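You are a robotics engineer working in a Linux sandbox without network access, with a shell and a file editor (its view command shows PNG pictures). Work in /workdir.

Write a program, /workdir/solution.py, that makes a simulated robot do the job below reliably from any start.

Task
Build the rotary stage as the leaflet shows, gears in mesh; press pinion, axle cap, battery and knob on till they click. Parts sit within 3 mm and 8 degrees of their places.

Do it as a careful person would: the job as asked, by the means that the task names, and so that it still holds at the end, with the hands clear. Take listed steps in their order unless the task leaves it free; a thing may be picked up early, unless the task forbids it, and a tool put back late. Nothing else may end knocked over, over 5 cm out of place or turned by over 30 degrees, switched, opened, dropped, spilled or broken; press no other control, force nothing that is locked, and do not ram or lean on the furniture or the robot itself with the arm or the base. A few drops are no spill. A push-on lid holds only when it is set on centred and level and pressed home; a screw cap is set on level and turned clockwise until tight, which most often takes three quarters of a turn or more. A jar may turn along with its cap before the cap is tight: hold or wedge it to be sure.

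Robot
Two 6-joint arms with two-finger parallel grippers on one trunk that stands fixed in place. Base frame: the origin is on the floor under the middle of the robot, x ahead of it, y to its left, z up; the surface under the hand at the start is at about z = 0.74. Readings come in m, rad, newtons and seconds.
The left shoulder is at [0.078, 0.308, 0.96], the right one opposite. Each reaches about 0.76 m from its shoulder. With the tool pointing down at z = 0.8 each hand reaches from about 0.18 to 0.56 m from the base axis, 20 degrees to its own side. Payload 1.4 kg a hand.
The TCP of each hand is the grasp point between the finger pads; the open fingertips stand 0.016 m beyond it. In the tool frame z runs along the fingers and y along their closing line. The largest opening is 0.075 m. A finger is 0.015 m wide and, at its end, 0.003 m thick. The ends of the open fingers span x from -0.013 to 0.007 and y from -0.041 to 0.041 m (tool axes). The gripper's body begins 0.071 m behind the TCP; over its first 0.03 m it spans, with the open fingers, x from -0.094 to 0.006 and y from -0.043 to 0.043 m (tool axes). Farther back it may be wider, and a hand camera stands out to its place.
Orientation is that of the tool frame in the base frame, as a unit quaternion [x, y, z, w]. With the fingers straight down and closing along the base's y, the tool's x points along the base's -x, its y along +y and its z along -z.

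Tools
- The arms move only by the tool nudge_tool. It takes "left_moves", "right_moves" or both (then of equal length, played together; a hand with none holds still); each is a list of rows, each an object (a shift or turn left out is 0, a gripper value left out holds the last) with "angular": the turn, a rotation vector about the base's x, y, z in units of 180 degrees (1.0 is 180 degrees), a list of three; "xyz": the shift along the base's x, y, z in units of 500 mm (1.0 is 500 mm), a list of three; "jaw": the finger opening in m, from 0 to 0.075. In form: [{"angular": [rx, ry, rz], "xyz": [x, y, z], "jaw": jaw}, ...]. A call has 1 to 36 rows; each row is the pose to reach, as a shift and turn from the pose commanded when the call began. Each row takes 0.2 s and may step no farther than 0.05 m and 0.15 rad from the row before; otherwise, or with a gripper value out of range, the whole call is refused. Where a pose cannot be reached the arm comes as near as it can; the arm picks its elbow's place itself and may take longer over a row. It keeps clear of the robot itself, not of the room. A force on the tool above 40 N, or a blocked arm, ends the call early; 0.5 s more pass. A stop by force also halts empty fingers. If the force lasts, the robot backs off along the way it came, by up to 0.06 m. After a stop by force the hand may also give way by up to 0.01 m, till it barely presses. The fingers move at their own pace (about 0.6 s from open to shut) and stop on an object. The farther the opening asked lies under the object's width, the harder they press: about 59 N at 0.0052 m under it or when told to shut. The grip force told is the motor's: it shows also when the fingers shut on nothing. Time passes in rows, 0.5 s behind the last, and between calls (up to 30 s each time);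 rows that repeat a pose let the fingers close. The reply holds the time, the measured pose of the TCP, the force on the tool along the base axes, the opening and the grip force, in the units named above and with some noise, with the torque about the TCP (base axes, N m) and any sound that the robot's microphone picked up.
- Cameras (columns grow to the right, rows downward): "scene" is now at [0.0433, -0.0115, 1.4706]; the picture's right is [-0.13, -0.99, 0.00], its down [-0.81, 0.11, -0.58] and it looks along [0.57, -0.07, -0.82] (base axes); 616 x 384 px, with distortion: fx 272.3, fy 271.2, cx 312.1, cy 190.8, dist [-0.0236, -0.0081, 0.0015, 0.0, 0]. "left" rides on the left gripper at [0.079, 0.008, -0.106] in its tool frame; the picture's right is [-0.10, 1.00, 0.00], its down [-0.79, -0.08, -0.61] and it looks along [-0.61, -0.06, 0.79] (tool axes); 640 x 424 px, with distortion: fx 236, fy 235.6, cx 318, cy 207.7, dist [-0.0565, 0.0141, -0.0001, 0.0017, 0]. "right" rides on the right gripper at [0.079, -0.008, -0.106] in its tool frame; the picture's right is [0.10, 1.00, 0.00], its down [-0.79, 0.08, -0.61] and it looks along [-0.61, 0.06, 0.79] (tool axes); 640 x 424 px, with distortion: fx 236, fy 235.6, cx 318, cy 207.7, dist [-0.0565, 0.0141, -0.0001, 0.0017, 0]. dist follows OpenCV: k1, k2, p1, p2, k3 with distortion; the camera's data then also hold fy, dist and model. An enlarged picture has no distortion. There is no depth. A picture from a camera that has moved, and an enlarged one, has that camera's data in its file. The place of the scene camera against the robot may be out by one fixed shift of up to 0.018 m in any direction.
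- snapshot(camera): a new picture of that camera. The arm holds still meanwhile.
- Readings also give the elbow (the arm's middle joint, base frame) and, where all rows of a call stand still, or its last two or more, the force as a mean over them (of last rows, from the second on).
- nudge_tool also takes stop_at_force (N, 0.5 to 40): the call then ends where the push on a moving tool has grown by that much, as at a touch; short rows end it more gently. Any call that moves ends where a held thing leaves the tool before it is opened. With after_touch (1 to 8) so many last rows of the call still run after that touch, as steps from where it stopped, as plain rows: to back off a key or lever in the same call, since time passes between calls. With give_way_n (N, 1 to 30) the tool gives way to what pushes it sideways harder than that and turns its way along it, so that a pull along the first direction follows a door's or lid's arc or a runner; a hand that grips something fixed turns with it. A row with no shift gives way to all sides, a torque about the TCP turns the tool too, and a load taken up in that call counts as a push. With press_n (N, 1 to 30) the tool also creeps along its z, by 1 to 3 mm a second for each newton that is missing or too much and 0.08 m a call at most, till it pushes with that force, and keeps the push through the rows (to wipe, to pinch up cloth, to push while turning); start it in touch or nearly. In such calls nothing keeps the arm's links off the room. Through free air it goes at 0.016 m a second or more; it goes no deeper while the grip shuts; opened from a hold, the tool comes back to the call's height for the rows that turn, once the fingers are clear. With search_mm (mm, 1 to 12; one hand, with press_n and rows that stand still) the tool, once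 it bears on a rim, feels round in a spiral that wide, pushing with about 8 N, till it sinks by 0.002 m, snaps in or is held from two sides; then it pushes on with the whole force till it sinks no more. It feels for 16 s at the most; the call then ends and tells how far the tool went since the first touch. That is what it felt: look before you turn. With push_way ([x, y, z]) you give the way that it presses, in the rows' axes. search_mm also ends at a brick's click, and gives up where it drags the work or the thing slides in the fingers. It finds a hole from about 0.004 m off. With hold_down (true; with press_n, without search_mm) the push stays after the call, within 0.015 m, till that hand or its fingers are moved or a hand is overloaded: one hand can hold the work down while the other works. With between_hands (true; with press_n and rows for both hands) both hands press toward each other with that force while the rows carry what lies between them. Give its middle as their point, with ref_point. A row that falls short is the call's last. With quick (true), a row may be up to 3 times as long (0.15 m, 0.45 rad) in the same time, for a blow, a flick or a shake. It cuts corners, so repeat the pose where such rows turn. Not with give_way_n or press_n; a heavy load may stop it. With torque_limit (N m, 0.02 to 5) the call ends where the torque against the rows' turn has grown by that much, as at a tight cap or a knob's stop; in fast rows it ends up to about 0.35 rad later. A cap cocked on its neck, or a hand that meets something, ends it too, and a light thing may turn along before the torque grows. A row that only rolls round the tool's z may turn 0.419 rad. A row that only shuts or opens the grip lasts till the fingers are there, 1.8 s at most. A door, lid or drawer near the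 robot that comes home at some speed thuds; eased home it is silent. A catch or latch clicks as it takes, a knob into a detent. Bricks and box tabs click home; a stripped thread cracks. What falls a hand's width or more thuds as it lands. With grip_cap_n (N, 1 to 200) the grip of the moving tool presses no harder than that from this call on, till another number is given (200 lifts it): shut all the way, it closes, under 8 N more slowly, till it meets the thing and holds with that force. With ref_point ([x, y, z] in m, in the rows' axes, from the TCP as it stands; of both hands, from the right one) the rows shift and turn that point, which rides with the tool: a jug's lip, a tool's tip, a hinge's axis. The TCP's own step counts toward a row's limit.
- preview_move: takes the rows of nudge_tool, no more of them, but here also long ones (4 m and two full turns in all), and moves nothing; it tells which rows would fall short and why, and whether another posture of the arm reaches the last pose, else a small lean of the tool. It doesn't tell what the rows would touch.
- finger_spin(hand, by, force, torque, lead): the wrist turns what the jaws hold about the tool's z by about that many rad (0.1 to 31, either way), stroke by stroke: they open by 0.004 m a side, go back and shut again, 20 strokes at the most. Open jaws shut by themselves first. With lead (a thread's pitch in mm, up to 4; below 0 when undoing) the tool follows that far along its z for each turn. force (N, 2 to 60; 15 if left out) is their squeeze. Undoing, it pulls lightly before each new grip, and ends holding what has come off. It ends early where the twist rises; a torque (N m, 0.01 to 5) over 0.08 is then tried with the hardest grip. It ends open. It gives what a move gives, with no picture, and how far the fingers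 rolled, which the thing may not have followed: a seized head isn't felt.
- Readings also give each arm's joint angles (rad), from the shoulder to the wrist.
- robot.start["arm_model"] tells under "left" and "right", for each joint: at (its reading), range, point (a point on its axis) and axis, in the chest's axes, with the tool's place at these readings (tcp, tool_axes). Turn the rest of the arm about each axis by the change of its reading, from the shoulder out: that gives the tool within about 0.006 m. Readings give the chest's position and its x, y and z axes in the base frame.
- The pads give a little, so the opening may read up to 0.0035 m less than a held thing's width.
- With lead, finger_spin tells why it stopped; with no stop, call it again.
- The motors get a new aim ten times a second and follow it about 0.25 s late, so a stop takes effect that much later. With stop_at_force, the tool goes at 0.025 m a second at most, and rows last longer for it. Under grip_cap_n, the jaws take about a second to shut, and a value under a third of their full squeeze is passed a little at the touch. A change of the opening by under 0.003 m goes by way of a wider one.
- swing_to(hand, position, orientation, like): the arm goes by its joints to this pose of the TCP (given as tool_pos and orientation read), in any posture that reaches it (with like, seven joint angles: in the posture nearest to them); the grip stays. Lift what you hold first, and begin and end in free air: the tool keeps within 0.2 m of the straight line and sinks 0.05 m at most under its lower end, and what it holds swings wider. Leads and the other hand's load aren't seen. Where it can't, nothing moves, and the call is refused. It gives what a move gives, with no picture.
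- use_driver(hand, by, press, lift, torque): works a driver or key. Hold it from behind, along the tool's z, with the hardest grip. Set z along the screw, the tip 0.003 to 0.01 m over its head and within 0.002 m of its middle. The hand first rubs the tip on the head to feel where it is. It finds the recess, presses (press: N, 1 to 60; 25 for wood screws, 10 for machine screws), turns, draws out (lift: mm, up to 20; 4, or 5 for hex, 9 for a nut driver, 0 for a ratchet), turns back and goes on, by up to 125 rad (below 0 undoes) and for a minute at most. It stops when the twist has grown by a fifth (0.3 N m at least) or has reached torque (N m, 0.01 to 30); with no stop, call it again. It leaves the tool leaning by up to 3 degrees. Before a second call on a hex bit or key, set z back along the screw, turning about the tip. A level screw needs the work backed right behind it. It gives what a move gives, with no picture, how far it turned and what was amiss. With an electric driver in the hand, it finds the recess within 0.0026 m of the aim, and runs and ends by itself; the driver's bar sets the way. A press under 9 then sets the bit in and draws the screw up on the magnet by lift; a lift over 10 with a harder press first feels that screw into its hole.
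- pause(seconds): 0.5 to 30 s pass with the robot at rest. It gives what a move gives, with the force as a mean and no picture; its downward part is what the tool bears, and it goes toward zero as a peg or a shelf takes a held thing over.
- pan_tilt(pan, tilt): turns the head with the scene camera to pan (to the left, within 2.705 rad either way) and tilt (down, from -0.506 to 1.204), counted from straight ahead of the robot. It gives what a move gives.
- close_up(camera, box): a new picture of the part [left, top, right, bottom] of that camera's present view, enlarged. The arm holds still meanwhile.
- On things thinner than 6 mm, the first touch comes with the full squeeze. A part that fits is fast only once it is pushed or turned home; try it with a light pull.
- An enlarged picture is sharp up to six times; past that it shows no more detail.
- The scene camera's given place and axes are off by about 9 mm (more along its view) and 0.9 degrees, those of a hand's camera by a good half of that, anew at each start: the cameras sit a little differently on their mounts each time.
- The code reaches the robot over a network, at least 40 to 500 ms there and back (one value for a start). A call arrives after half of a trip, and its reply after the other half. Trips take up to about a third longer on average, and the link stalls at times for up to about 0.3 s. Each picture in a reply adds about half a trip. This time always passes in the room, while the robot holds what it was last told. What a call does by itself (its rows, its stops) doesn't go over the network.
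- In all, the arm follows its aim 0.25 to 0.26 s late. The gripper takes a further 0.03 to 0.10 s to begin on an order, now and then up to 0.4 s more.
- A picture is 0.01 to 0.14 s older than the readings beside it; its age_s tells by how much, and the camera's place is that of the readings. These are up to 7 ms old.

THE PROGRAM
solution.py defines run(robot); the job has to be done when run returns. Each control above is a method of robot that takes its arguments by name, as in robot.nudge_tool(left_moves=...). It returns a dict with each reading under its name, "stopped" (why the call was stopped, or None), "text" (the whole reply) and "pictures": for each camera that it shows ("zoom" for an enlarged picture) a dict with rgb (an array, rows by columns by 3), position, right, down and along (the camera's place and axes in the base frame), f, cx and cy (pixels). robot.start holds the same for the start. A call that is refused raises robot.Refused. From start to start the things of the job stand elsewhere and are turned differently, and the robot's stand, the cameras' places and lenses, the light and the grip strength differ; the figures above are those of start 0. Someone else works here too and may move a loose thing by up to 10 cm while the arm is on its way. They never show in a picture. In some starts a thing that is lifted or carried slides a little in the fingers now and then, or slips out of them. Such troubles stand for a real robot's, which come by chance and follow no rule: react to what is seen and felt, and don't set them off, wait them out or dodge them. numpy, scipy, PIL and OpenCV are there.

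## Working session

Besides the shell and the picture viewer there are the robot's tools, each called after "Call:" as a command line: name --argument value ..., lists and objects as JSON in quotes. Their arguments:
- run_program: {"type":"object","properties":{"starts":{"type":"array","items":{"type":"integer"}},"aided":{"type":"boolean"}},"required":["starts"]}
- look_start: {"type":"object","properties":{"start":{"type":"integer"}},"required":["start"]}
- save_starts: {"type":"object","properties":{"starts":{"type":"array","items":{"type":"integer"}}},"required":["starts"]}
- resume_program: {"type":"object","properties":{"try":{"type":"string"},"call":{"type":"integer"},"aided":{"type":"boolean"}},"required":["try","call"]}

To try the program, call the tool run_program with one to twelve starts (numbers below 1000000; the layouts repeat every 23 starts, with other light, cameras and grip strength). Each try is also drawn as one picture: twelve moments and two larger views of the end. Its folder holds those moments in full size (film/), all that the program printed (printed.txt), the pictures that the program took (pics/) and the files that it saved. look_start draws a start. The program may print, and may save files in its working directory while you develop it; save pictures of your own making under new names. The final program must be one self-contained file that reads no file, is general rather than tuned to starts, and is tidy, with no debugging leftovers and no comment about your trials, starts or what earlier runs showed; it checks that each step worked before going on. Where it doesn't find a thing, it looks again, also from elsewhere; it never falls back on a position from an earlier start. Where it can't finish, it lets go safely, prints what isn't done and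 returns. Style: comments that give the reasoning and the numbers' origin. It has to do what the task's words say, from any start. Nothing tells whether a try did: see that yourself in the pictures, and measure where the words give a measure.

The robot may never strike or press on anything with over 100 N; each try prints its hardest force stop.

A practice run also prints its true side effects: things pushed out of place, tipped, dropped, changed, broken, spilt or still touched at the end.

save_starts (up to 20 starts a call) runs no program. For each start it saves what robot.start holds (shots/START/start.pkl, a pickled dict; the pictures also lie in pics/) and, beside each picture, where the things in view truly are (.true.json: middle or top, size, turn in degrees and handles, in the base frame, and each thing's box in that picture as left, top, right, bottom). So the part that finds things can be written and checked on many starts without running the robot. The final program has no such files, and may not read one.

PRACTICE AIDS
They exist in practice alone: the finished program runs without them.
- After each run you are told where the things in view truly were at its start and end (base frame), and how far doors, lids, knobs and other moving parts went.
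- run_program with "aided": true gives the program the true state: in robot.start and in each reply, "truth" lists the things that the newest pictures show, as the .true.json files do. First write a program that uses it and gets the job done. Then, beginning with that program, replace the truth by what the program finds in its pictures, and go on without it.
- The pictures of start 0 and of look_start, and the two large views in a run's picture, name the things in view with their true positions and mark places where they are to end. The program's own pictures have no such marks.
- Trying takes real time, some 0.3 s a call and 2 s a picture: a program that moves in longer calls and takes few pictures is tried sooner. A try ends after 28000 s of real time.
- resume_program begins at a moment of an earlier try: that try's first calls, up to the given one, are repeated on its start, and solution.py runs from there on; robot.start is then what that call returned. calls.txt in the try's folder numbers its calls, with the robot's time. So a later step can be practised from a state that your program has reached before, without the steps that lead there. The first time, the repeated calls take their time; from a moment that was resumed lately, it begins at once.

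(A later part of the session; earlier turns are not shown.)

```bash
cd /workdir; cat src/e_plan.py src/f_scene.py
```

```text
# ---------------------------------------------------------------- choosing hand and grip

# The stretch of table that belongs to this job, in the base's frame: the table ends before it, the
# leaflet stands behind it, and other work lies to both sides.
NEAR, FAR = np.array([-560, -235]), np.array([560, 275])

TILTS = (-20, -10, 0, 10, 20, 27, 33, 38, 42, 46, 50, 53, 56)
PICK_ROOM, RELEASE_ROOM = 14, 6  # how much wider than the part the fingers stand (mm)

# A cost of 1 stands for a posture that is a little awkward. A new grip or a drag is worth a few of those.
DETOUR, DRAG, IMPOSSIBLE = 2.0, 3.5, 1e3


def gripper_points(opening):
    """Points on the outside of fingers, body and camera in the tool's frame, some 5 mm apart below."""
    rings = np.vstack([np.linspace(FINGER[0], FINGER[1], 7), np.linspace(FINGER[1], FINGER[2], 7)[1:]])
    skin = np.vstack([np.linspace(rings[:, k], rings[:, k + 1], count, endpoint=False).reshape(-1, 3)
                      for k, count in enumerate((2, 5, 2))] + [rings[:, 3]]) + (0, opening / 2, 0)
    body = [(x, y, z) for y in np.linspace(-50, 50, 9) for x, z in
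            [(8, -104), (8, -83), *[(x, -62) for x in np.linspace(-94, 8, 8)]]]
    case = np.array([(62, -119), (96, -93), (110, -111), (76, -137)])  # 42 x 42 x 23 mm, behind the lens
    camera = [(x, y, z) for y in (-21, -7, 7, 21) for k in range(3) for x, z in np.linspace(case[k], case[k + 1], 4)]
    stalk = np.linspace((8, 0, -102), (62, 0, -102), 6)
    return np.vstack([skin, skin * (1, -1, 1), body, camera, stalk])


class Relief:
    """The heights of the things on a 1 mm grid, grown sideways by each of the margins."""

    MARGINS, CORNER, SIZE = (1, 2, 4, 6, 9), np.array([-750, -550]), np.array([1500, 950])

    def __init__(self, things):
        # The leaflet's easel leans back from a line 250 mm behind the middle of the base.
        x, y = np.meshgrid(*(start + np.arange(count) for start, count in zip(self.CORNER, self.SIZE)))
        heights = np.maximum(TABLE, np.where(np.abs(x) < 250, 1.5 * (y - 250), TABLE)).astype(np.float32)
        blocks = []
        for solids, frame in things:
            for solid in solids:
                corners = carry(frame, solid.corners)
                outline = corners[:solid.count] if lean(frame) < 3 else corners[ConvexHull(corners[:, :2]).vertices]
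                blocks.append((corners[:, 2].max(), np.round(outline[:, :2] - self.CORNER).astype(np.int32)))
        for top, outline in sorted(blocks, key=lambda block: block[0]):
            cv2.fillPoly(heights, [outline], float(top))
        self.grown = [cv2.dilate(heights, cv2.getStructuringElement(cv2.MORPH_ELLIPSE, (2 * margin + 1,) * 2)).ravel()
                      for margin in self.MARGINS]

    def cells(self, points):
        cells = np.clip(np.round(points[..., :2] - self.CORNER).astype(int), 0, self.SIZE - 1)
        return cells[..., 1] * self.SIZE[0] + cells[..., 0]

    def bare(self, outline):
        """Whether the table is bare within an outline and for 4 mm around it."""
        rim = np.linspace(outline, np.roll(outline, 1, 0), 8).reshape(-1, outline.shape[1])
        points = np.linspace(rim.mean(0), rim, 4)
        return self.grown[2][self.cells(points)].max() <= TABLE and points[..., 1].min() > NEAR[1] + 25

    def clearance(self, tools, opening):
        """The least gap (mm) at each tool pose. Fingertips may come right down on what is below them."""
        local = gripper_points(opening)
        points = (local @ tools[:, :3, :3].transpose(0, 2, 1) + tools[:, None, :3, 3]).astype(np.float32)
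        cells, ease = self.cells(points), np.where(local[:, 2] > -5, 30, 1)
        gaps = [np.minimum(margin, (points[..., 2] - grown[cells] + 0.5) * ease)
                for margin, grown in zip(self.MARGINS, self.grown)]
        return np.max(gaps, 0).min(1)


def upright_grip(tilt, low, past):
    """The tool's pose in a part's frame with the lowest corner of the fingertips at height low.

    The part's axis runs through the middle of upright pads, and ever nearer to that corner the more
    they lean, so that the pads bear on it as far down as they can. On flat sides the whole
    overlap bears, so there leaning pads had better reach on past the axis.
    """
    turn = tool_turn(0, tilt)
    ahead = past * max(0, tilt) / max(TILTS) - math.copysign(5 - abs(tilt) / 12, tilt)
    return pose((ahead, 0, low) - turn @ FINGER[0, 0 if tilt >= 0 else 3], turn)


class Move:
    """One hand taking a part to a goal, with grip as the tool's pose in the part's frame.

    A drag has no width, and for its goal a list of shifts to pass through.
    """

    def __init__(self, cost, hand, grip, width, goal, to_seat=False):
        self.cost, self.hand, self.grip, self.width, self.goal, self.to_seat = cost, hand, grip, width, goal, to_seat


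class Stop:
    """A pose for a part, with the cost of each grip there and the cost of the way on to the seat."""

    def __init__(self, frame, costs, onward):
        self.frame, self.costs, self.onward = frame, costs, onward
        self.least = costs.min(2)  # a grip's twins are all one to the part


class Planner:
    """Finds the easiest way to its seat for one part, with either hand, among the things given."""

    def __init__(self, hands, part, things, failed):
        self.hands, self.kind, self.frame, self.failed = hands, part.kind, part.frame, failed
        self.relief, self.toppled, kind = Relief(things), lean(part.frame) > 45, part.kind
        grips = [(pose(turn=spin(turn)) @ upright_grip(tilt, *hold), width, 0.1 * rank)
                 for turn, width in kind.grips if turn != ON_SIDE for tilt in TILTS for rank, hold in enumerate(kind.holds)]
        self.for_seat = len(grips)
        if self.toppled:
            # The hand can lean from -40 to 53 degrees over the table, which just turns a part by a quarter.
            grips += [(pose(kind.middle, spin(turn) @ tool_turn(0, tilt + quarter)) @ pose((1.5, 0, 2 - TIP[2])), width, 0.3)
                      for turn, width in kind.grips for tilt in (0, 20, 38, 50, 53) for quarter in range(0, 360, 90)]
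        self.twins = np.array([upright(0, 0, 0, yaw) for yaw in range(0, 360, kind.period or 10)])
        grips, self.widths, self.dislike = (np.array(column) for column in zip(*grips))
        self.grips = self.twins @ grips[:, None]

    def effort(self, hand, tools, openings):
        """How awkward each tool pose is, from the arm's posture and the room around the hand."""
        # Nearly upright fingers bear best on a part and give the camera its best view.
        down = -tools[..., 2, 2]
        cost = np.where(down < 0.5, IMPOSSIBLE, (np.degrees(np.arccos(np.clip(down, -1, 1))) / 55) ** 2)
        for rise, least_bend in ((0, LEAST_BEND + 5), (35, LEAST_BEND - 3)):
            # A nearly straight elbow has little reach to spare, and turns small errors into large ones.
            angles = hand.angles_for(raised(tools, rise))
            bend, slack = angles[..., 2], np.delete(np.minimum(angles - LOWEST, HIGHEST - angles), 2, -1).min(-1)
            cost += np.where((bend < least_bend) | (bend > 150) | (slack < 3), IMPOSSIBLE,
                             (np.maximum(0, 45 - bend) / 17) ** 3 / 2 + (np.maximum(0, 14 - slack) / 8) ** 2 / 2)
        for opening in np.unique(openings):
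            chosen = (cost < IMPOSSIBLE) & (openings == opening)
            if chosen.any():
                gap = self.relief.clearance(tools[chosen], opening)
                cost[chosen] += np.where(gap < 1, IMPOSSIBLE, ((9 - gap) / 4) ** 2)
        for tool in (tool for other, tool in self.failed if other is hand):
            # Where a hand has failed, it had better come in turned by 25 degrees or more.
            near = np.linalg.norm(tools[..., :2, 3] - tool[:2, 3], axis=-1) < 45
            cost += 2 * near * np.exp(-np.square(tools[..., :3, :3] - tool[:3, :3]).sum((-1, -2)) / 0.25)
        return cost

    def stop(self, frame, room=PICK_ROOM, onward=IMPOSSIBLE):
        tools = frame @ self.grips
        extra = self.dislike[:, None] + (tools[..., 2, 1] / 0.2) ** 2  # the pads should close on the level
        return Stop(frame, np.array([self.effort(hand, tools, self.widths[:, None] + room) + extra for hand in self.hands]), onward)

    def best(self, start, stops):
        """The move from start to one of the stops that costs least with all that follows it."""
        total = np.array([start.least + stop.least + stop.onward for stop in stops])
        index, side, grip = np.unravel_index(total.argmin(), total.shape)
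        first, second = start.costs[side, grip].argmin(), stops[index].costs[side, grip].argmin()
        goal = stops[index].frame @ self.twins[second] @ inverse(self.twins[first])
        return Move(total.min(), self.hands[side], self.grips[grip, first], self.widths[grip], goal, index == 0)

    def halts(self):
        """Poses on bare table near the base in which the part can be gripped anew."""
        shoulders, kind, spots = np.array([hand.shoulder[:2, 3] for hand in self.hands]), self.kind, []
        for spot in sorted(itertools.product(range(-225, 226, 15), range(-180, 166, 15)),
                           key=lambda spot: np.linalg.norm(shoulders - spot, axis=1).max()):
            if all(math.dist(spot, other) > 55 for other in spots) and self.relief.bare(circle(kind.size + 19, spot, 12)):
                spots.append(spot)
        rests = kind.rests if self.toppled else kind.rests[:1]
        return [upright(*spot, TABLE, yaw) @ rest for spot in spots[:6 if self.toppled else 16] for rest in rests
                for yaw in (kind.yaws(rest, 30) if kind.period == 180 or 45 < lean(rest) < 135 else [0])]

    def best_drag(self, hand, stops, leash, move):
        """The move given, or a better one in which shut fingertips draw the part over bare table.

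        Rolled on its side, the hand reaches 35 mm farther. Paths grow in steps of 15 mm toward the
        shoulder or across, and stay within leash of where they began.
        """
        outward, tip = heading((self.frame - hand.shoulder)[:3, 3]), FINGER[0].mean(0) * (1, 0, 1)
        turns = [tool_turn(outward + yaw, tilt, roll) for yaw in (0, 25, -25) for tilt in (30, 38, 45, 52, 58)
                 for roll in (0, 90, -90, 105, -105)]
        points = carry(self.frame, self.kind.catches)
        tools = np.array([pose(point - turn @ tip, turn) for point in points for turn in turns])
        # From behind a part, a finger only draws it across the side that it touches.
        behind = self.kind.name == "battery"
        pulls = np.repeat(unit((self.frame[:3, 3] - points) * (1, 1, 0)), len(turns), 0)
        outline, shut = carry(self.frame, self.kind.corners[:self.kind.solids[0].count]), np.zeros(1)
        paths, seen = [([np.zeros(3)], self.effort(hand, tools, shut))], set()
        for path, costs in paths:
            spent = DRAG + costs.min() + np.linalg.norm(np.diff(path, axis=0), axis=1).sum() / 80
            if spent > move.cost:
                continue
            total = spent + self.best(self.stop(pose(path[-1]) @ self.frame), stops).cost
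            if total < move.cost and len(path) > 1:
                move = Move(total, hand, inverse(self.frame) @ tools[costs.argmin()], 0, path[1:])
            for step in np.array([(1, 0, 0), (1, 1, 0), (1, -1, 0), (0, 1, 0), (0, -1, 0)]) @ spin(-UP * outward) * -15:
                shift = path[-1] + step
                if tuple(shift.round(1)) in seen or np.linalg.norm(shift) > leash or not self.relief.bare(outline + shift):
                    continue
                onward = np.maximum(costs + IMPOSSIBLE * behind * (pulls @ unit(step) < 0.6), self.effort(hand, pose(shift) @ tools, shut))
                if onward.min() < IMPOSSIBLE:
                    seen.add(tuple(shift.round(1)))
                    paths.append((path + [shift], onward))
        return move

    def first_move(self, seat, leash):
        """The move to the seat or, where that is awkward, one after which the rest is easier."""
        start, stops = self.stop(self.frame), [self.stop(seat, RELEASE_ROOM, 0)]
        stops[0].least[:, self.for_seat:] = IMPOSSIBLE
        move, placing = self.best(start, stops), stops[0].least.min()
        if move.cost > start.least.min() + placing + DETOUR or move.cost > placing + DRAG:
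            stops += [self.stop(halt) for halt in self.halts()]
            for _ in range(3 if self.toppled else 1):
                for stop in stops[1:]:
                    stop.onward = self.best(stop, stops).cost + DETOUR
            move = self.best(start, stops)
        if move.cost > placing + DRAG and self.kind.catches and lean(self.frame) < 3:
            for hand in self.hands:
                move = self.best_drag(hand, stops, leash, move)
        return move


# ---------------------------------------------------------------- finding things on the table

HUES = {"red": (-20, 12), "orange": (12, 30), "yellow": (30, 70), "green": (90, 170), "blue": (205, 250)}


def silhouette(view, solids, frame):
    mask = np.zeros(view.size[::-1], np.uint8)
    for solid in solids:
        pixels = view.pixels(carry(inverse(view.camera) @ frame, solid.corners))
        cv2.fillConvexPoly(mask, cv2.convexHull(np.round(16 * np.clip(pixels, -4e3, 4e3)).astype(np.int32)), 1, shift=4)
    return mask


class Paints:
    """Which pixels of a view have which of the kit's colours. The grey table serves as white."""

    def __init__(self, view):
        self.view = view
        table = np.stack([*np.meshgrid(*np.linspace(NEAR, FAR, 60).T), np.full((60, 60), TABLE)], -1)
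        pixels = view.pixels(carry(inverse(view.camera), table[np.abs(table[..., :2]).max(-1) > 110]))
        pixels = pixels[view.holds(pixels, 0)]
        grey = np.median(view.colours(pixels[None])[0] if len(pixels) else view.rgb[0], 0)
        hue, depth, light = cv2.split(cv2.cvtColor(view.rgb / np.maximum(grey, 1), cv2.COLOR_RGB2HSV))
        self.masks = {name: (np.abs(wrap(hue - (low + high) / 2)) < (high - low) / 2) * np.clip(depth / 0.15 - 1.5, 0, 1)
                      for name, (low, high) in HUES.items()}
        # Black plastic is under 0.7 as light as the table, shadows mostly over it. Print is up to 6 mm high.
        self.scale = view.f / np.linalg.norm(self.on_plane(view.size / 2, 0) - view.camera[:3, 3])
        dark = ((depth < 0.4) * np.clip((0.72 - light) / 0.16, 0, 1)).astype(np.float32)
        self.masks[DARK] = cv2.morphologyEx(dark, cv2.MORPH_CLOSE, np.ones((2 * round(3 * self.scale) + 1,) * 2))

    def matches(self, kind, postures, things):
        """Yields (score, pose) wherever one of the postures fills its silhouette and no more with the
        kind's paint. The silhouettes of the things already known count neither for nor against.
        """
        view, free = self.view, np.ones(self.view.size[::-1], np.float32)
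        for solids, frame in things:
            free[cv2.dilate(silhouette(view, solids, frame), np.ones((3, 3))) > 0] = 0
        mask = (self.masks[kind.paint] * free).astype(np.float32)
        corners = np.vstack([solid.corners for solid in kind.painted])
        middle, size = corners.mean(0), self.scale * np.sqrt(np.prod(np.sort(np.ptp(corners, axis=0))[1:]))
        blobs = cv2.GaussianBlur(mask, (0, 0), size / 4) - cv2.GaussianBlur(mask, (0, 0), size / 2)
        peaks = np.argwhere((blobs > 0.06) & (blobs == cv2.dilate(blobs, np.ones((int(size / 4) * 2 + 1,) * 2))))
        for pixel, posture in itertools.product(peaks[:, ::-1], postures):
            inner = carry(posture, middle)
            frame = pose(self.on_plane(pixel, inner[2]) - inner) @ posture
            if not (np.all(frame[:2, 3] > NEAR) and np.all(frame[:2, 3] < FAR)):
                continue
            inside = silhouette(view, kind.painted, frame)
            ring = cv2.dilate(inside, np.ones((2 * int(3 * self.scale) + 3,) * 2))
            x, y, width, height = cv2.boundingRect(ring)
            reach = int(max(width, height) / 3)
            box = np.s_[y:y + height + 2 * reach, x:x + width + 2 * reach]
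            if min(x, y) == 0 or np.any((x + width, y + height) >= view.size):
                continue

            def share(shape):
                shape = shape[y:y + height, x:x + width].astype(np.float32)
                painted, counted = (cv2.matchTemplate(np.pad(image, reach)[box], shape, cv2.TM_CCORR) for image in (mask, free))
                return painted / (0.75 * counted + 0.25 * shape.sum())

            _, score, _, best = cv2.minMaxLoc(share(inside) - share(ring - inside))
            yield score, pose(self.on_plane(pixel + best - reach, inner[2]) - inner) @ posture

    def on_plane(self, pixel, height):
        return self.view.at_height(carry(self.view.camera, self.view.rays(pixel)), height)


def around(view, things, place):
    """What may hide a place from a view, in the camera's frame."""
    return view.blind + [(solids, inverse(view.camera) @ frame) for solids, frame in [(BASE, np.eye(4)), *things]
                         if np.linalg.norm(frame[:2, 3] - place[:2]) < 200]


def marked(view, kind, frame, others):
    """1 if a part's label or bore shows where it should, -1 if that face is blank, 0 if it is out of sight."""
    if kind.mark is None:
        return 0
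    local = inverse(view.camera) @ frame
    points = carry(local, kind.mark)
    if abs(unit(local[:3, 3]) @ local[:3, 2]) < 0.25 or hidden(points, [(kind.solids, local), *others]).mean() > 0.3:
        return 0
    # Beyond an even slope of its shading, a blank face varies by under 10 % and a marked one by over 25 %.
    light, plane = view.colours(view.pixels(points)[None], 0.7)[0].max(-1), np.c_[kind.mark[:, :2], np.ones(len(points))]
    rest = light - plane @ np.linalg.lstsq(plane, light, rcond=None)[0]
    DEV['mark'] = np.ptp(np.percentile(rest, (5, 95))) / np.percentile(light, 95)  #DBG
    return 1 if np.ptp(np.percentile(rest, (5, 95))) > 0.2 * np.percentile(light, 95) else -1


def fit_part(view, kind, frames, others, reach, free=False):
    """The best fit of a part within reach (mm) of any of the poses, as (score, pose).

    The score is the share of its outline that is found, give or take 0.2 for its mark. The part
    slides and turns on what it lies on; if free, it may also lean on something or lie on top of it.
    """
    back, results = inverse(view.camera), [(0.0, frames[0])]
    height, tilt = (10, 12) if free else (view.height_doubt, 0.4)
    weights = doubt((30, 30, height), (tilt, tilt, 30 if kind.period or 5 < lean(frames[0]) < 175 else 0.1), back[:3, :3])
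    # Sliding a large part near the camera changes its size in the picture, by 4 mm at most between trials.
    away = frames[0][:3, 3] - view.camera[:3, 3]
    count = int(kind.size * reach / np.linalg.norm(away) / 4)
    trials = [back @ pose(unit(away * (1, 1, 0)) * reach * k / (count + 1)) @ frame for frame in frames for k in range(-count, count + 1)]
    reaches = [wide for wide in (8, 5) if wide < min(reach, kind.size / 8)] + [3, 2, 1.2, 0.7]
    for slid, trial in sweep(view, kind.solids, trials, reach, others, 1.5, keep=4):
        was = carry(view.camera @ trial, kind.middle)
        middle = view.at_height(carry(view.camera @ slid, kind.middle), was[2])
        prior = back @ pose(middle - was) @ view.camera @ trial
        fit = Fit([view], kind.solids, prior, weights, carry(back, middle), reaches, others, step=1.0)
        if fit.found > 20:
            frame = view.camera @ fit.frame
            results.append((fit.share + 0.2 * (fit.share > 0.65 and marked(view, kind, frame, others)), frame))
    return max(results, key=lambda result: result[0])


def turns_of(kind, frame, span):
    """The pose in all turns about the upright that look different, within a span of degrees."""
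    span = min(span, kind.period if abs(frame[2, 2]) > 0.9 else 360)
    return [turned(frame, UP * yaw, carry(frame, kind.middle))
            for yaw in (np.arange(-span / 2, span / 2, min(9, span / 6)) if span else [0])]


def levels(kind, place):
    """The heights of what a part may be lying on."""
    return [0] if np.abs(place[:2]).max() < 100 else [TABLE + BLOCK, TABLE] if kind.name == "platter" else [TABLE]


def fit_fallen(view, kind, frame, others, reach):
    """Like fit_part, for a part near a pose that may have come to rest in any way at all.

    One picture tells little of depth, so the likelier cases get a lead: a part that fell onto its seat over
    one that lies flat, and that over one that leans. In a tie, the pose given holds.
    """
    def moved(posture):
        inner = carry(posture, kind.middle)
        return pose(view.at_height(middle, inner[2]) - inner) @ posture

    score, found = fit_part(view, kind, turns_of(kind, frame, 36), others, reach)
    middle, results = carry(frame, kind.middle), [(score + 0.03, found)]
    for rest, level in itertools.product(kind.rests, levels(kind, middle)):
        results.append(fit_part(view, kind, [moved(upright(0, 0, level, yaw) @ rest) for yaw in kind.yaws(rest, 12)], others, reach))
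    for _, found in sorted(results, key=lambda result: -result[0])[:2]:
        tipped = [turned(found, tilt * toward(way), carry(found, kind.middle))
                  for tilt, way in [(0, 0), *itertools.product((12, 24), range(0, 360, 45))]]
        score, found = fit_part(view, kind, tipped, others, 4, free=True)
        results.append((score - 0.1, found))
    for name, seat in STEPS:
        if name == kind.name and np.linalg.norm((moved(seat) - seat)[:3, 3]) < reach + 6:
            score, found = fit_part(view, kind, turns_of(kind, seat, 36), others, 4)
            results.append((score + 0.1 * (np.linalg.norm((found - seat)[:2, 3]) < 3), found))
    note("   postures", [(round(float(score), 2), round(lean(found))) for score, found in results])  #DBG
    return max(results, key=lambda result: result[0])


def settled(kind, frame):
    """A pose that is within 4 degrees of a posture of rest is laid exactly in it."""
    turn = min((levelling(frame[:3, :3] @ rest[2, :3]) for rest in kind.rests), key=np.linalg.norm)
    return turned(frame, turn, carry(frame, kind.middle)) if np.linalg.norm(turn) < 4 else frame


def spot(kind, paints, things, look=None):
    """The pose of a part of this kind that is not among the things, or None.

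    Its paint shows where to look; of those places, the one at which its edges fit best is taken. The
    part is taken to stand as it was laid out, unless there is a means to look at each place closely.
    """
    postures = [upright(0, 0, levels(kind, FAR)[0], yaw) @ rest for rest in kind.rests[:None if look else 1]
                for yaw in (kind.yaws(rest, 30 if look else 15) if kind.name == "battery" or 45 < lean(rest) < 135 else [0])]
    matches = sorted(((fill, frame, paint.view) for paint in paints for fill, frame in paint.matches(kind, postures, things)),
                     key=lambda match: -match[0])
    tried, best = [], (1.0 if look else 1.15, None)
    for fill, frame, view in matches:
        middle, reach = carry(frame, kind.middle), 4 + kind.size / 4
        if fill < (0.25 if look else 0.35) or fill + 0.9 < best[0] or len(tried) > 5:
            break
        if all(np.linalg.norm(middle - other) > max(12, kind.size / 2) for other in tried):
            tried.append(middle)
            if look:
                view = look(middle, kind.size + 2 * reach)
                score, frame = fit_fallen(view, kind, frame, around(view, things, middle), reach)
            else:
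                trials = turns_of(kind, frame, 36 if kind.name == "battery" else 180)
                score, frame = fit_part(view, kind, trials, around(view, things, middle), reach)
            if score > 0.6 and fill + score > best[0]:
                best = fill + score, settled(kind, frame)
    return best[1]


class Head:
    """The scene camera. Its pose is taken from the base, so what it finds comes out in the base's frame."""

    def __init__(self, link):
        self.link, self.camera, self.robot_frame = link, None, None

    def look(self, points, margin):
        view = self.link.picture("scene", self.camera, np.atleast_2d(points), margin)
        view.camera, view.height_doubt = self.camera, 0.7
        return view

    def bright_squares(self, view):
        """Guesses at the base's pose in the robot's frame: 200 mm squares that are lighter on all sides."""
        grid, guesses = np.arange(-130, 131) * 5.0, []
        for yaw in range(0, 90, 5):
            plane = upright(500, 0, BENCH - TABLE, yaw)
            points = carry(plane, np.stack([*np.meshgrid(grid, grid), np.zeros((len(grid),) * 2)], -1))
            pixels = view.pixels(carry(inverse(view.camera), points))
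            light = np.log(view.colours(pixels).min(-1) + 10) * view.holds(pixels, 0)
            # Strips 160 x 15 mm, centred 10 mm within and 15 mm beyond each side.
            sides = [np.roll(strip, 18 * way, axis) - np.roll(strip, 23 * way, axis) for way in (1, -1)
                     for axis, strip in enumerate((cv2.blur(light, (33, 3)), cv2.blur(light, (3, 33))))]
            score = np.min(sides, 0) * (np.hypot(points[..., 0] - 500, points[..., 1]) < 480)
            best = np.unravel_index(score.argmax(), score.shape)
            guesses.append((score[best], upright(*points[best], yaw)))
        guesses.sort(key=lambda guess: -guess[0])
        return [frame for k, (_, frame) in enumerate(guesses)
                if all(np.linalg.norm(frame[:3, 3] - other[:3, 3]) > 60 for _, other in guesses[:k])][:2]

    def find_base(self, things):
        """Finds the base, turning the head if need be, and from it the poses of camera and robot."""
        if self.camera is not None:
            prior = inverse(self.camera)
            fit = Fit([self.look(np.zeros(3), 135)], BASE, prior, doubt(1, 0.2), prior[:3, 3], (2, 1.5),
                      [(solids, prior @ frame) for solids, frame in things])
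            if fit.share > 0.7 and np.linalg.norm(fit.frame[:3, 3] - prior[:3, 3]) < 1.5:
                return
        pan, tilt = self.link.reply["head pan, tilt"]
        for look in ((pan, tilt), (0.0, 1.0), (0.5, 0.9), (-0.5, 0.9)):
            if look != (pan, tilt):
                self.link.act("pan_tilt", pan=look[0], tilt=look[1])
            whole = self.link.enlarge("scene", np.zeros(2), math.inf)
            for guess in self.bright_squares(whole):
                view = self.link.picture("scene", whole.camera, guess[None, :3, 3], 135)
                fits = []
                for quarter in range(0, 360, 90):
                    prior = inverse(view.camera) @ guess @ upright(0, 0, 0, quarter)
                    others = [(solids, prior @ frame) for solids, frame in things]
                    begin, _ = sweep(view, BASE, [prior @ upright(0, 0, 0, yaw) for yaw in (-4, -2, 0, 2, 4)], 15, others)[0]
                    weights = doubt(20, (1.5, 1.5, 5), prior[:3, :3])
                    fits.append(Fit([view], BASE, prior, weights, prior[:3, 3], (6, 4, 2, 1.5), others, begin))
                fit = max(fits, key=lambda fit: fit.share)
                note("base", [round(float(fit.share), 2) for fit in fits])  #DBG
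                if fit.share > 0.65:
                    base = view.camera @ fit.frame
                    self.camera = inverse(fit.frame)
                    self.robot_frame = inverse(upright(*base[:3, 3], heading(base[:3, 0])))
                    return
        raise Trouble("the base is nowhere to be seen")

    def tiles(self):
        """Four pictures that together show this job's stretch of the table."""
        size = (FAR - NEAR) / 2
        return [self.look([(*xy, TABLE) for xy in oblong(*size, at)], 45) for at in oblong(*size, (NEAR + FAR) / 2)]
```

```bash
cd /workdir; cat src/g_task.py
```

```text
# ---------------------------------------------------------------- the job

SQUEEZE = 8.0  # asking for this much under a part's width gives the full grip
TRIES = 10  # for each part; setting a fallen battery upright alone takes three

# Large parts are sought first, so that small ones of the same colour aren't seen in them.
SEARCH_ORDER = ("platter", "gear", "battery", "idler", "pinion", "post", "post", "post", "knob", "bush", "cap", "motor")
MATES = {"idler": "pinion", "gear": "idler"}


def above(part, grip, gap):
    """The tool's pose straight over a grip, with the fingertips that far above the part."""
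    tool = part.frame @ grip
    return raised(tool, part.top + gap - carry(tool, TIP)[2])


class Job:
    def __init__(self, robot):
        self.link = Link(robot)
        self.head, self.hands = Head(self.link), [Hand(self.link, side) for side in SHOULDERS]
        self.parts, self.taught, self.parked, self.robot_frame = [], set(), set(), None
        self.block = None  # where the platter was laid out
        self.failed = []  # (hand, tool pose) wherever the present step went wrong
        self.unsure = set()  # the kinds of which a part may no longer stand as it was laid out

    def things(self, but=None):
        return [(part.kind.solids, part.frame) for part in self.parts if part is not but]

    def loose(self, name):
        return [part for part in self.parts if part.kind.name == name and not part.seated]

    # Getting about

    def cruise(self, hand, goal):
        """A height of the TCP at which camera and load pass 20 mm over everything, at either end.

        A load is given 9 mm more, for it may slide in the fingers. Unseen parts are taken to be lower
        than the base's highest pin.
        """
        points = gripper_points(40)
        if hand.part:
            points = np.vstack([points, carry(hand.held, hand.part.kind.corners)])
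        lowest = min((points @ tool[2, :3]).min() for tool in (hand.tool, goal)) - 9 * bool(hand.part)
        return max(*(solid.z1 for solid in BASE), *(part.top for part in self.parts if part is not hand.part)) + 20 - lowest

    def travel(self, hand, goal, jaw=None):
        for other in self.hands:
            if other is not hand:
                self.park(other)
        self.parked.discard(hand)
        hand.travel(goal, self.cruise(hand, goal), jaw)

    def park(self, hand):
        """Swings a hand out to its own side, high up, out of the other's way and the head's view."""
        if hand not in self.parked:
            outward = 55 if hand.side == "left" else -55
            goal = hand.shoulder @ pose(290 * toward(outward) + 40 * UP, tool_turn(outward, 10))
            hand.travel(goal, self.cruise(hand, goal))
            self.parked.add(hand)

    def teach(self, hand):
        """Shows a hand the base from three postures, from which it learns how its joints are off."""
        if hand in self.taught:
            return
        bearing, sightings = heading(-hand.shoulder[:3, 3]), 0
        for yaw, tilt, height, before in ((0, 15, 170, 60), (45, 30, 130, 40), (-45, 0, 130, 10)):
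            goal = pose(UP * height - before * toward(bearing + yaw), tool_turn(bearing + yaw, tilt))
            self.travel(hand, hand.within_reach(goal, 35), jaw=75)
            if not yaw:
                hand.find_fingers()
            sightings += hand.find_base(hand.look([(*xy, 0) for xy in oblong(200, 200)], 25), self.things(), np.zeros(3))
        note(hand.side, "taught", sightings, hand.state[:18], "mount", hand.mount[:3, 3] - hand.given_mount[:3, 3])  #DBG
        if sightings < 2:
            raise Trouble(f"the {hand.side} camera doesn't find the base")
        self.taught.add(hand)

    # Finding

    def survey(self):
        """Finds the base and every loose part anew, since someone may have moved them."""
        for hand in self.hands:
            self.park(hand)
        self.head.find_base(self.things())
        if self.robot_frame is None or np.linalg.norm((self.head.robot_frame - self.robot_frame)[:2, 3]) > 10:
            self.robot_frame, self.taught = self.head.robot_frame, set()
            for hand in self.hands:
                hand.stand(self.robot_frame)
        self.parts = [part for part in self.parts if part.seated]
        self.search(self.head.tiles(), self.head.look)

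    def search(self, views, look):
        """Seeks in the views all parts that are not yet known; look gives a closer picture."""
        paints, wanted = [Paints(view) for view in views], list(SEARCH_ORDER)
        for part in self.parts:
            wanted.remove(part.kind.name)
        for name in wanted:
            frame = None if name in self.unsure else spot(KINDS[name], paints, self.things())
            if frame is None:
                self.unsure.add(name)
                frame = spot(KINDS[name], paints, self.things(), look)
            if frame is not None:
                self.parts.append(Part(KINDS[name], frame))
            else:  #DBG
                note("  not found:", name)  #DBG
        survey_note(self)  #DBG

    def scout(self, name):
        """Looks over the table with the hands' cameras for a part that the head doesn't see."""
        for hand, aside in itertools.product(self.hands, (0, 35, -35)):
            if self.loose(name):
                return
            self.teach(hand)
            bearing = heading(-hand.shoulder[:3, 3]) + aside
            place = (hand.shoulder[:3, 3] + 330 * toward(bearing)) * (1, 1, 0) + 170 * UP
            self.travel(hand, pose(place, tool_turn(bearing, -15)), jaw=75)
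            self.search([hand.look(carry(hand.tool, TIP), 500)], hand.look)
        if not self.loose(name):
            raise Trouble(f"the {name} is nowhere to be seen")

    def locate(self, hand, part, reach, fallen=False):
        """Finds a part anew with the hand's camera, within reach (mm) of where it was thought to be."""
        kind = part.kind
        view = hand.look(part.middle, kind.size + reach + 4)
        others = around(view, self.things(part), part.middle)
        if fallen:
            score, found = fit_fallen(view, kind, part.frame, others, reach)
        else:
            score, found = fit_part(view, kind, turns_of(kind, part.frame, 36 * (reach > 10)), others, reach)
        note("  locate", kind.name, f"{score:.2f}", "moved", carry(found, kind.middle) - part.middle, "yaw", round(heading(found[:3, 0]), 1), "lean", round(lean(found)))  #DBG
        if score < 0.55:
            raise Trouble(f"the {hand.side} camera doesn't show the {kind.name} where it was")
        part.frame = settled(kind, found)

    # Picking

    def plan(self, part, seat):
        things = [(BASE, np.eye(4)), (DECK, self.robot_frame), *self.things(part)]
        leash = 250
        if part.kind.name == "platter":
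            # It has to stay on its block, 90 mm wide, and a block that comes along within 50 mm of its place.
            self.block = part.middle if self.block is None else self.block
            leash = 46 - np.linalg.norm(part.middle - self.block)
        return Planner(self.hands, part, things, self.failed).first_move(seat, leash)

    def hover(self, part, move, fallen=False):
        """Brings the hand over a part for a move, and finds the part from there."""
        if move.cost >= IMPOSSIBLE:
            raise Trouble(f"no hand can get at the {part.kind.name}")
        hand = move.hand
        note(part.kind.name, hand.side, f"tilt {180 - lean(part.frame @ move.grip):.0f} width {move.width} cost {move.cost:.1f} goal", *((move.goal[:3, 3], "lean", round(lean(move.goal))) if move.width else (move.goal[-1], len(move.goal))), "angles", hand.angles_for(part.frame @ move.grip))  #DBG
        self.teach(hand)
        self.travel(hand, hand.within_reach(above(part, move.grip, 30)), move.width and move.width + PICK_ROOM + 10)
        self.locate(hand, part, 25, fallen)

    def approach(self, part, seat, move):
        """Hovers over a part. One that may have fallen is looked at closely, and the move planned anew."""
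        if part.kind.name in self.unsure:
            middle = part.middle
            self.hover(part, move, fallen=True)
            # The hand tells best how it lies; where it lies among the other things, the head tells better.
            afloat = carry(part.frame, part.kind.corners)[:, 2].min() - levels(part.kind, middle)[-1]
            part.frame = pose([*(middle - part.middle)[:2], -afloat * (afloat < 10)]) @ part.frame
            move = self.plan(part, seat)
        self.hover(part, move)
        return move

    def close_in(self, hand, part, grip, jaw):
        """Steers the fingers to a grip by the hand's pictures of the part.

        They may be off most along their closing line, since the pads centre the part. Joints with
        friction don't follow very small corrections, so more is let pass each time.
        """
        hand.move(*(hand.within_reach(above(part, grip, gap)) for gap in (18, 6)), jaw=jaw)
        self.locate(hand, part, 7)
        for slack in (1, 1.2, 1.6):
            goal = part.frame @ grip
            if hand.move(pose((goal - hand.tool)[:3, 3] * (1, 1, 0)) @ hand.tool, goal, stride=8) or hand.push > 12:
                raise Trouble(f"the fingers met something on their way to the {part.kind.name}")
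            self.locate(hand, part, 7)
            miss = (part.frame @ grip - hand.tool)[:3, 3] @ spin(UP * heading(goal[:3, 1]))
            note("  miss", miss, "push", hand.push)  #DBG
            if np.all(np.abs(miss) < slack * np.array([3.2, 2.4, 2.0])):
                return
        raise Trouble(f"the {hand.side} arm falls short of the {part.kind.name}")

    def pick(self, part, move):
        hand = move.hand
        self.close_in(hand, part, move.grip, move.width + PICK_ROOM)
        hand.set_jaw(move.width - SQUEEZE)
        hand.part, hand.held, hand.width = part, inverse(hand.tool) @ part.frame, move.width
        hand.held[1, 3] -= carry(hand.held, part.kind.middle)[1]  # the pads have pushed it to their middle
        note("  gripped", round(hand.opening, 1), hand.told("finger_force"))  #DBG
        hand.check_grip()
        hand.shift(25 * UP, stride=10)
        hand.check_grip()

    def drag(self, part, move):
        """Draws a part nearer with the shut fingertips. Pressing bends the arm, so it falls some 10 mm behind."""
        hand = move.hand
        self.close_in(hand, part, raised(move.grip, 10), 0)
        start = hand.tool
        hand.touch_down()
        note("  touched", hand.told("ft_force"), (hand.tool - part.frame @ move.grip)[:3, 3])  #DBG
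        start[2, 3] = hand.tool[2, 3]
        path = [*move.goal, move.goal[-1] + 10 * unit(move.goal[-1])]
        hand.move(hand.tool, *(pose(shift) @ start for shift in path), stride=4, press_n=4, push_way=[0, 0, -1])
        note("  dragged", hand.told("ft_force"), (hand.tool - part.frame @ move.grip)[:3, 3] - move.goal[-1])  #DBG
        hand.shift(UP * (30 + 3 * hand.push), stride=10)

    # Fitting

    def sight(self, hand, seat, learn):
        """The held part's pose in the base's frame, and whether a picture bears it out."""
        hand.check_grip()
        if hand.part.kind.name == "platter":
            return self.sight_from_head(hand)
        view = hand.look([seat[:3, 3], seat[:3, 3] * (1, 1, 0)], 75)
        seen = hand.find_base(view, self.things(hand.part), seat[:3, 3], learn)
        return view.camera @ inverse(hand.eye()) @ hand.held, seen

    def sight_from_head(self, hand):
        """The platter hides the base from the hand that holds it, so the head looks in its place."""
        tool, solids = hand.tool, hand.part.kind.solids
        view = self.head.look((tool @ hand.held)[:3, 3], 110)
        back = inverse(view.camera)
        prior, others = back @ tool @ hand.held, [(ARM_END, back @ tool)]
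        weights = doubt((6, 6, 1.5), (0.3, 0.3, 1), back[:3, :3])
        for begin, _ in sweep(view, solids, [prior], 10, others, 1.5):
            fit = Fit([view], solids, prior, weights, prior[:3, 3], (3, 2, 1.2), others, begin, 1.0)
            note("  head", round(fit.share, 2), fit.found, (view.camera @ fit.frame - tool @ hand.held)[:3, 3])  #DBG
            if fit.share > 0.5 and fit.found > 150:
                hand.state[hand.LOCAL][3:] += (view.camera @ fit.frame - tool @ hand.held)[:3, 3]
        return hand.tool @ hand.held, True

    def in_mesh(self, kind, seat):
        """A gear's seat, turned by as much as its mate stands off the leaflet's turn, the other way."""
        if kind.name not in MATES:
            return seat
        mate = next(part for part in self.parts if part.kind.name == MATES[kind.name])
        off = wrap(heading(mate.frame[:3, 0]) - heading(dict(STEPS)[mate.kind.name][:3, 0]), mate.kind.period)
        note("  mate off", round(off, 1))  #DBG
        return seat @ upright(0, 0, 0, -off * kind.period / mate.kind.period)

    def insert(self, hand, seat):
        """Lines the part up over its seat and lowers it. Tells whether it went all the way."""
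        kind = hand.part.kind

        def aim(height):
            return raised(seat, height) @ inverse(hand.held)

        def off(learn=False):
            now, seen = self.sight(hand, seat, learn)
            note("  at", now[:3, 3] - seat[:3, 3], "turn", spin_of(now[:3, :3] @ seat[:3, :3].T), "F", hand.told("ft_force"), "w", round(hand.opening, 1), "" if seen else "UNSEEN", extra(self.link.reply))  #DBG
            truth_note(self, hand.part, now)  #DBG
            return now[:3, 3] - seat[:3, 3], seen

        if not off(learn=True)[1]:
            raise Trouble(f"the {hand.side} camera doesn't find the base")
        for gap, enough in ((9, 1.4), (3.5, 1.4), (3.5, 2.2), (3.5, 2.2)):
            if hand.move(aim(kind.entry + gap), stride=8) or hand.push > 12:
                return False
            miss, _ = off(learn=hand.push < 4)
            if miss[2] < kind.entry + 7 and np.linalg.norm(miss[:2]) < enough:
                break
        # The arm yields about 1 mm a newton, so a part that lands on the rim bears on it only lightly.
        hand.move(aim(kind.entry - 3.5), stride=3)
        radii = [0, 2.5, 3, 4, 4.5]
        for _ in range(9):
            if self.link.clicked:
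                return True
            miss, _ = off()
            if np.linalg.norm(miss[:2]) > 6 or hand.push > 25:
                break
            if miss[2] < (4 if kind.clicks else 2.2):
                return np.linalg.norm(miss[:2]) < 3.5
            if hand.push < 2.5:
                hand.shift(-UP * (miss[2] + 4 if miss[2] < kind.entry - 2 else 3), stride=4, stop_at_force=12)
            elif radii:
                self.feel(hand, miss, radii.pop(0))
            else:
                break
        return False

    def feel(self, hand, miss, radius):
        """Slides a part that is caught toward its seat and round it, pushing with about 4 N.

        A harder push would swing the wrist and take the part farther off. Teeth and corners are
        also turned a little to and fro.
        """
        kind, tool = hand.part.kind, hand.tool
        middle, foot = np.r_[-miss[:2], 0.7 * (hand.push - 4)], (tool @ hand.held)[:3, 3]
        twist = kind.period / 4 if kind.name in MATES else 2 * (kind.period == 180)
        ring = [pose(middle + radius * toward(angle)) @ turned(tool, UP * twist * toward(angle)[1], foot)
                for angle in range(0, 361, 36) if radius]
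        hand.move(pose(middle) @ tool, *ring, pose(middle) @ tool, stride=3)

    def press(self, hand):
        """Presses down, a few newtons more each time, till the part clicks or the push is 30 N."""
        for _ in range(9):
            if self.link.clicked or hand.push > 30 or hand.shift(-4 * UP, stride=2):
                break
            note("  press", hand.told("ft_force"), extra(self.link.reply))  #DBG
        hand.ease()

    def fit(self, move):
        """Fits the part in hand. A gear whose teeth land on its mate's is tried in other turns."""
        hand, part, self.link.clicked = move.hand, move.hand.part, False
        kind, goal = part.kind, self.in_mesh(part.kind, move.goal)
        for share in (0, 0.2, -0.2, 0.4, -0.4):
            seat = goal @ upright(0, 0, 0, share * kind.period * (kind.name in MATES))
            over = hand.within_reach(raised(seat, kind.entry + 22) @ inverse(hand.held))
            if share:
                hand.shift(UP * (over[2, 3] - hand.tool[2, 3] + hand.push), stride=8)
                hand.move(over, stride=8)
            else:
                self.travel(hand, over)
            hand.see_load()
            if self.insert(hand, seat) or self.link.clicked:
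                break
        else:
            raise Trouble(f"the {kind.name} doesn't go into its seat")
        if kind.clicks:
            self.press(hand)
        if kind.clicks and not self.link.clicked:
            # The fingertips may have come down on something before the part was home.
            hand.set_jaw(hand.width + RELEASE_ROOM)
            hand.shift(3 * UP)
            hand.set_jaw(hand.width - SQUEEZE)
            self.press(hand)
        self.let_go(hand, seat, RELEASE_ROOM)
        # A part that has clicked is fast. Without the click it has to be seen right down on its seat.
        if self.inspect(hand, part) > (1.0 if kind.clicks else 2.6) and not (kind.clicks and self.link.clicked):
            raise Trouble(f"the {kind.name} doesn't sit on its seat")
        part.seated = True

    def let_go(self, hand, frame, room):
        hand.ease()
        part, hand.part = hand.part, None
        part.frame = frame
        hand.set_jaw(hand.width + room)
        hand.shift(UP * (part.top + 14 - carry(hand.tool, TIP)[2]), stride=10)

    def inspect(self, hand, part):
        """Gives how far a part just let go of is off its seat, and notes how the gears are turned."""
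        seat, off = part.frame, math.inf
        if part.kind.name == "platter":
            self.park(hand)
            view = self.head.look(seat[:3, 3], 110)
        else:
            view = hand.look([seat[:3, 3], seat[:3, 3] * (1, 1, 0)], 75)
            hand.find_base(view, self.things(), seat[:3, 3])
        back = inverse(view.camera)
        for other in self.parts:
            if other is part or (other.seated and other.kind.name in MATES.values()):
                # The seat holds it sideways, so where the picture shows it tells its height.
                kind, prior, others = other.kind, back @ other.frame, around(view, self.things(other), other.middle)
                weights = doubt((0.25, 0.25, 6), (0.7, 0.7, 8 if kind.period else 0.1), back[:3, :3])
                fit = max((Fit([view], kind.solids, prior, weights, prior[:3, 3], (2.5, 1.5, 0.8), others, back @ begin, 1.0)
                           for begin in turns_of(kind, other.frame, 36 * (kind.period < 180))), key=lambda fit: fit.share)
                found = view.camera @ fit.frame
                note("  inspect", other.kind.name, f"{fit.share:.2f}", fit.found, found[:3, 3] - other.frame[:3, 3], spin_of(found[:3, :3] @ other.frame[:3, :3].T))  #DBG
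                truth_note(self, other, other.frame)  #DBG
                if other is part and fit.share > 0.5:
                    off = np.linalg.norm((found - seat)[:3, 3])
                if fit.share > 0.7 and fit.found > 60:
                    other.frame = upright(*other.frame[:3, 3], heading(found[:3, 0]))
        return off

    def set_down(self, hand, goal):
        """Puts the part in hand down; by feel alone, if the camera doesn't show how it is held."""
        self.travel(hand, hand.within_reach(raised(goal, 25) @ inverse(hand.held)))
        try:
            hand.see_load()
            hand.move(raised(goal, 8) @ inverse(hand.held), stride=8)
        except Trouble:
            hand.check_grip()
        hand.touch_down()
        self.let_go(hand, goal, PICK_ROOM)

    def empty_hands(self):
        """Puts a part that is still held back where it came from, or opens fingers that hold none."""
        for hand in self.hands:
            try:
                if hand.part:
                    hand.check_grip()
                    self.set_down(hand, hand.part.frame)
            except Trouble:
                hand.part = None
                hand.set_jaw(max(hand.opening, hand.width) + RELEASE_ROOM)

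    def step(self, name, seat):
        """Brings one part to its seat, by way of a drag or a new grip on the table if need be."""
        self.failed = []
        for _ in range(TRIES):
            try:
                self.survey()
                self.scout(name)
                move, part = min(((self.plan(part, seat), part) for part in self.loose(name)), key=lambda choice: choice[0].cost)
                move = self.approach(part, seat, move)
                if not move.width:
                    self.drag(part, move)
                    continue
                self.pick(part, move)
                if move.to_seat:
                    return self.fit(move)
                self.set_down(move.hand, move.goal)
            except Trouble as trouble:
                print(f"{trouble}; looking again")
                note("TROUBLE", trouble, extra(self.link.reply))  #DBG
                self.failed += [(hand, hand.tool) for hand in self.hands if hand not in self.parked]
                self.unsure.add(name)
                self.empty_hands()
        raise Trouble(f"gave up on the {name}")


def run(robot):
    robot = spy(robot)  #DBG
    job, done = Job(robot), 0
    try:
        for name, seat in STEPS:
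            job.step(name, seat)
            done += 1
    except Trouble as trouble:
        print(f"{trouble}. Not fitted: {', '.join(name for name, _ in STEPS[done:])}")
    else:
        print("The rotary stage is built.")
    for hand in job.hands:
        try:
            job.park(hand)
        except Trouble as trouble:
            print(trouble)
```

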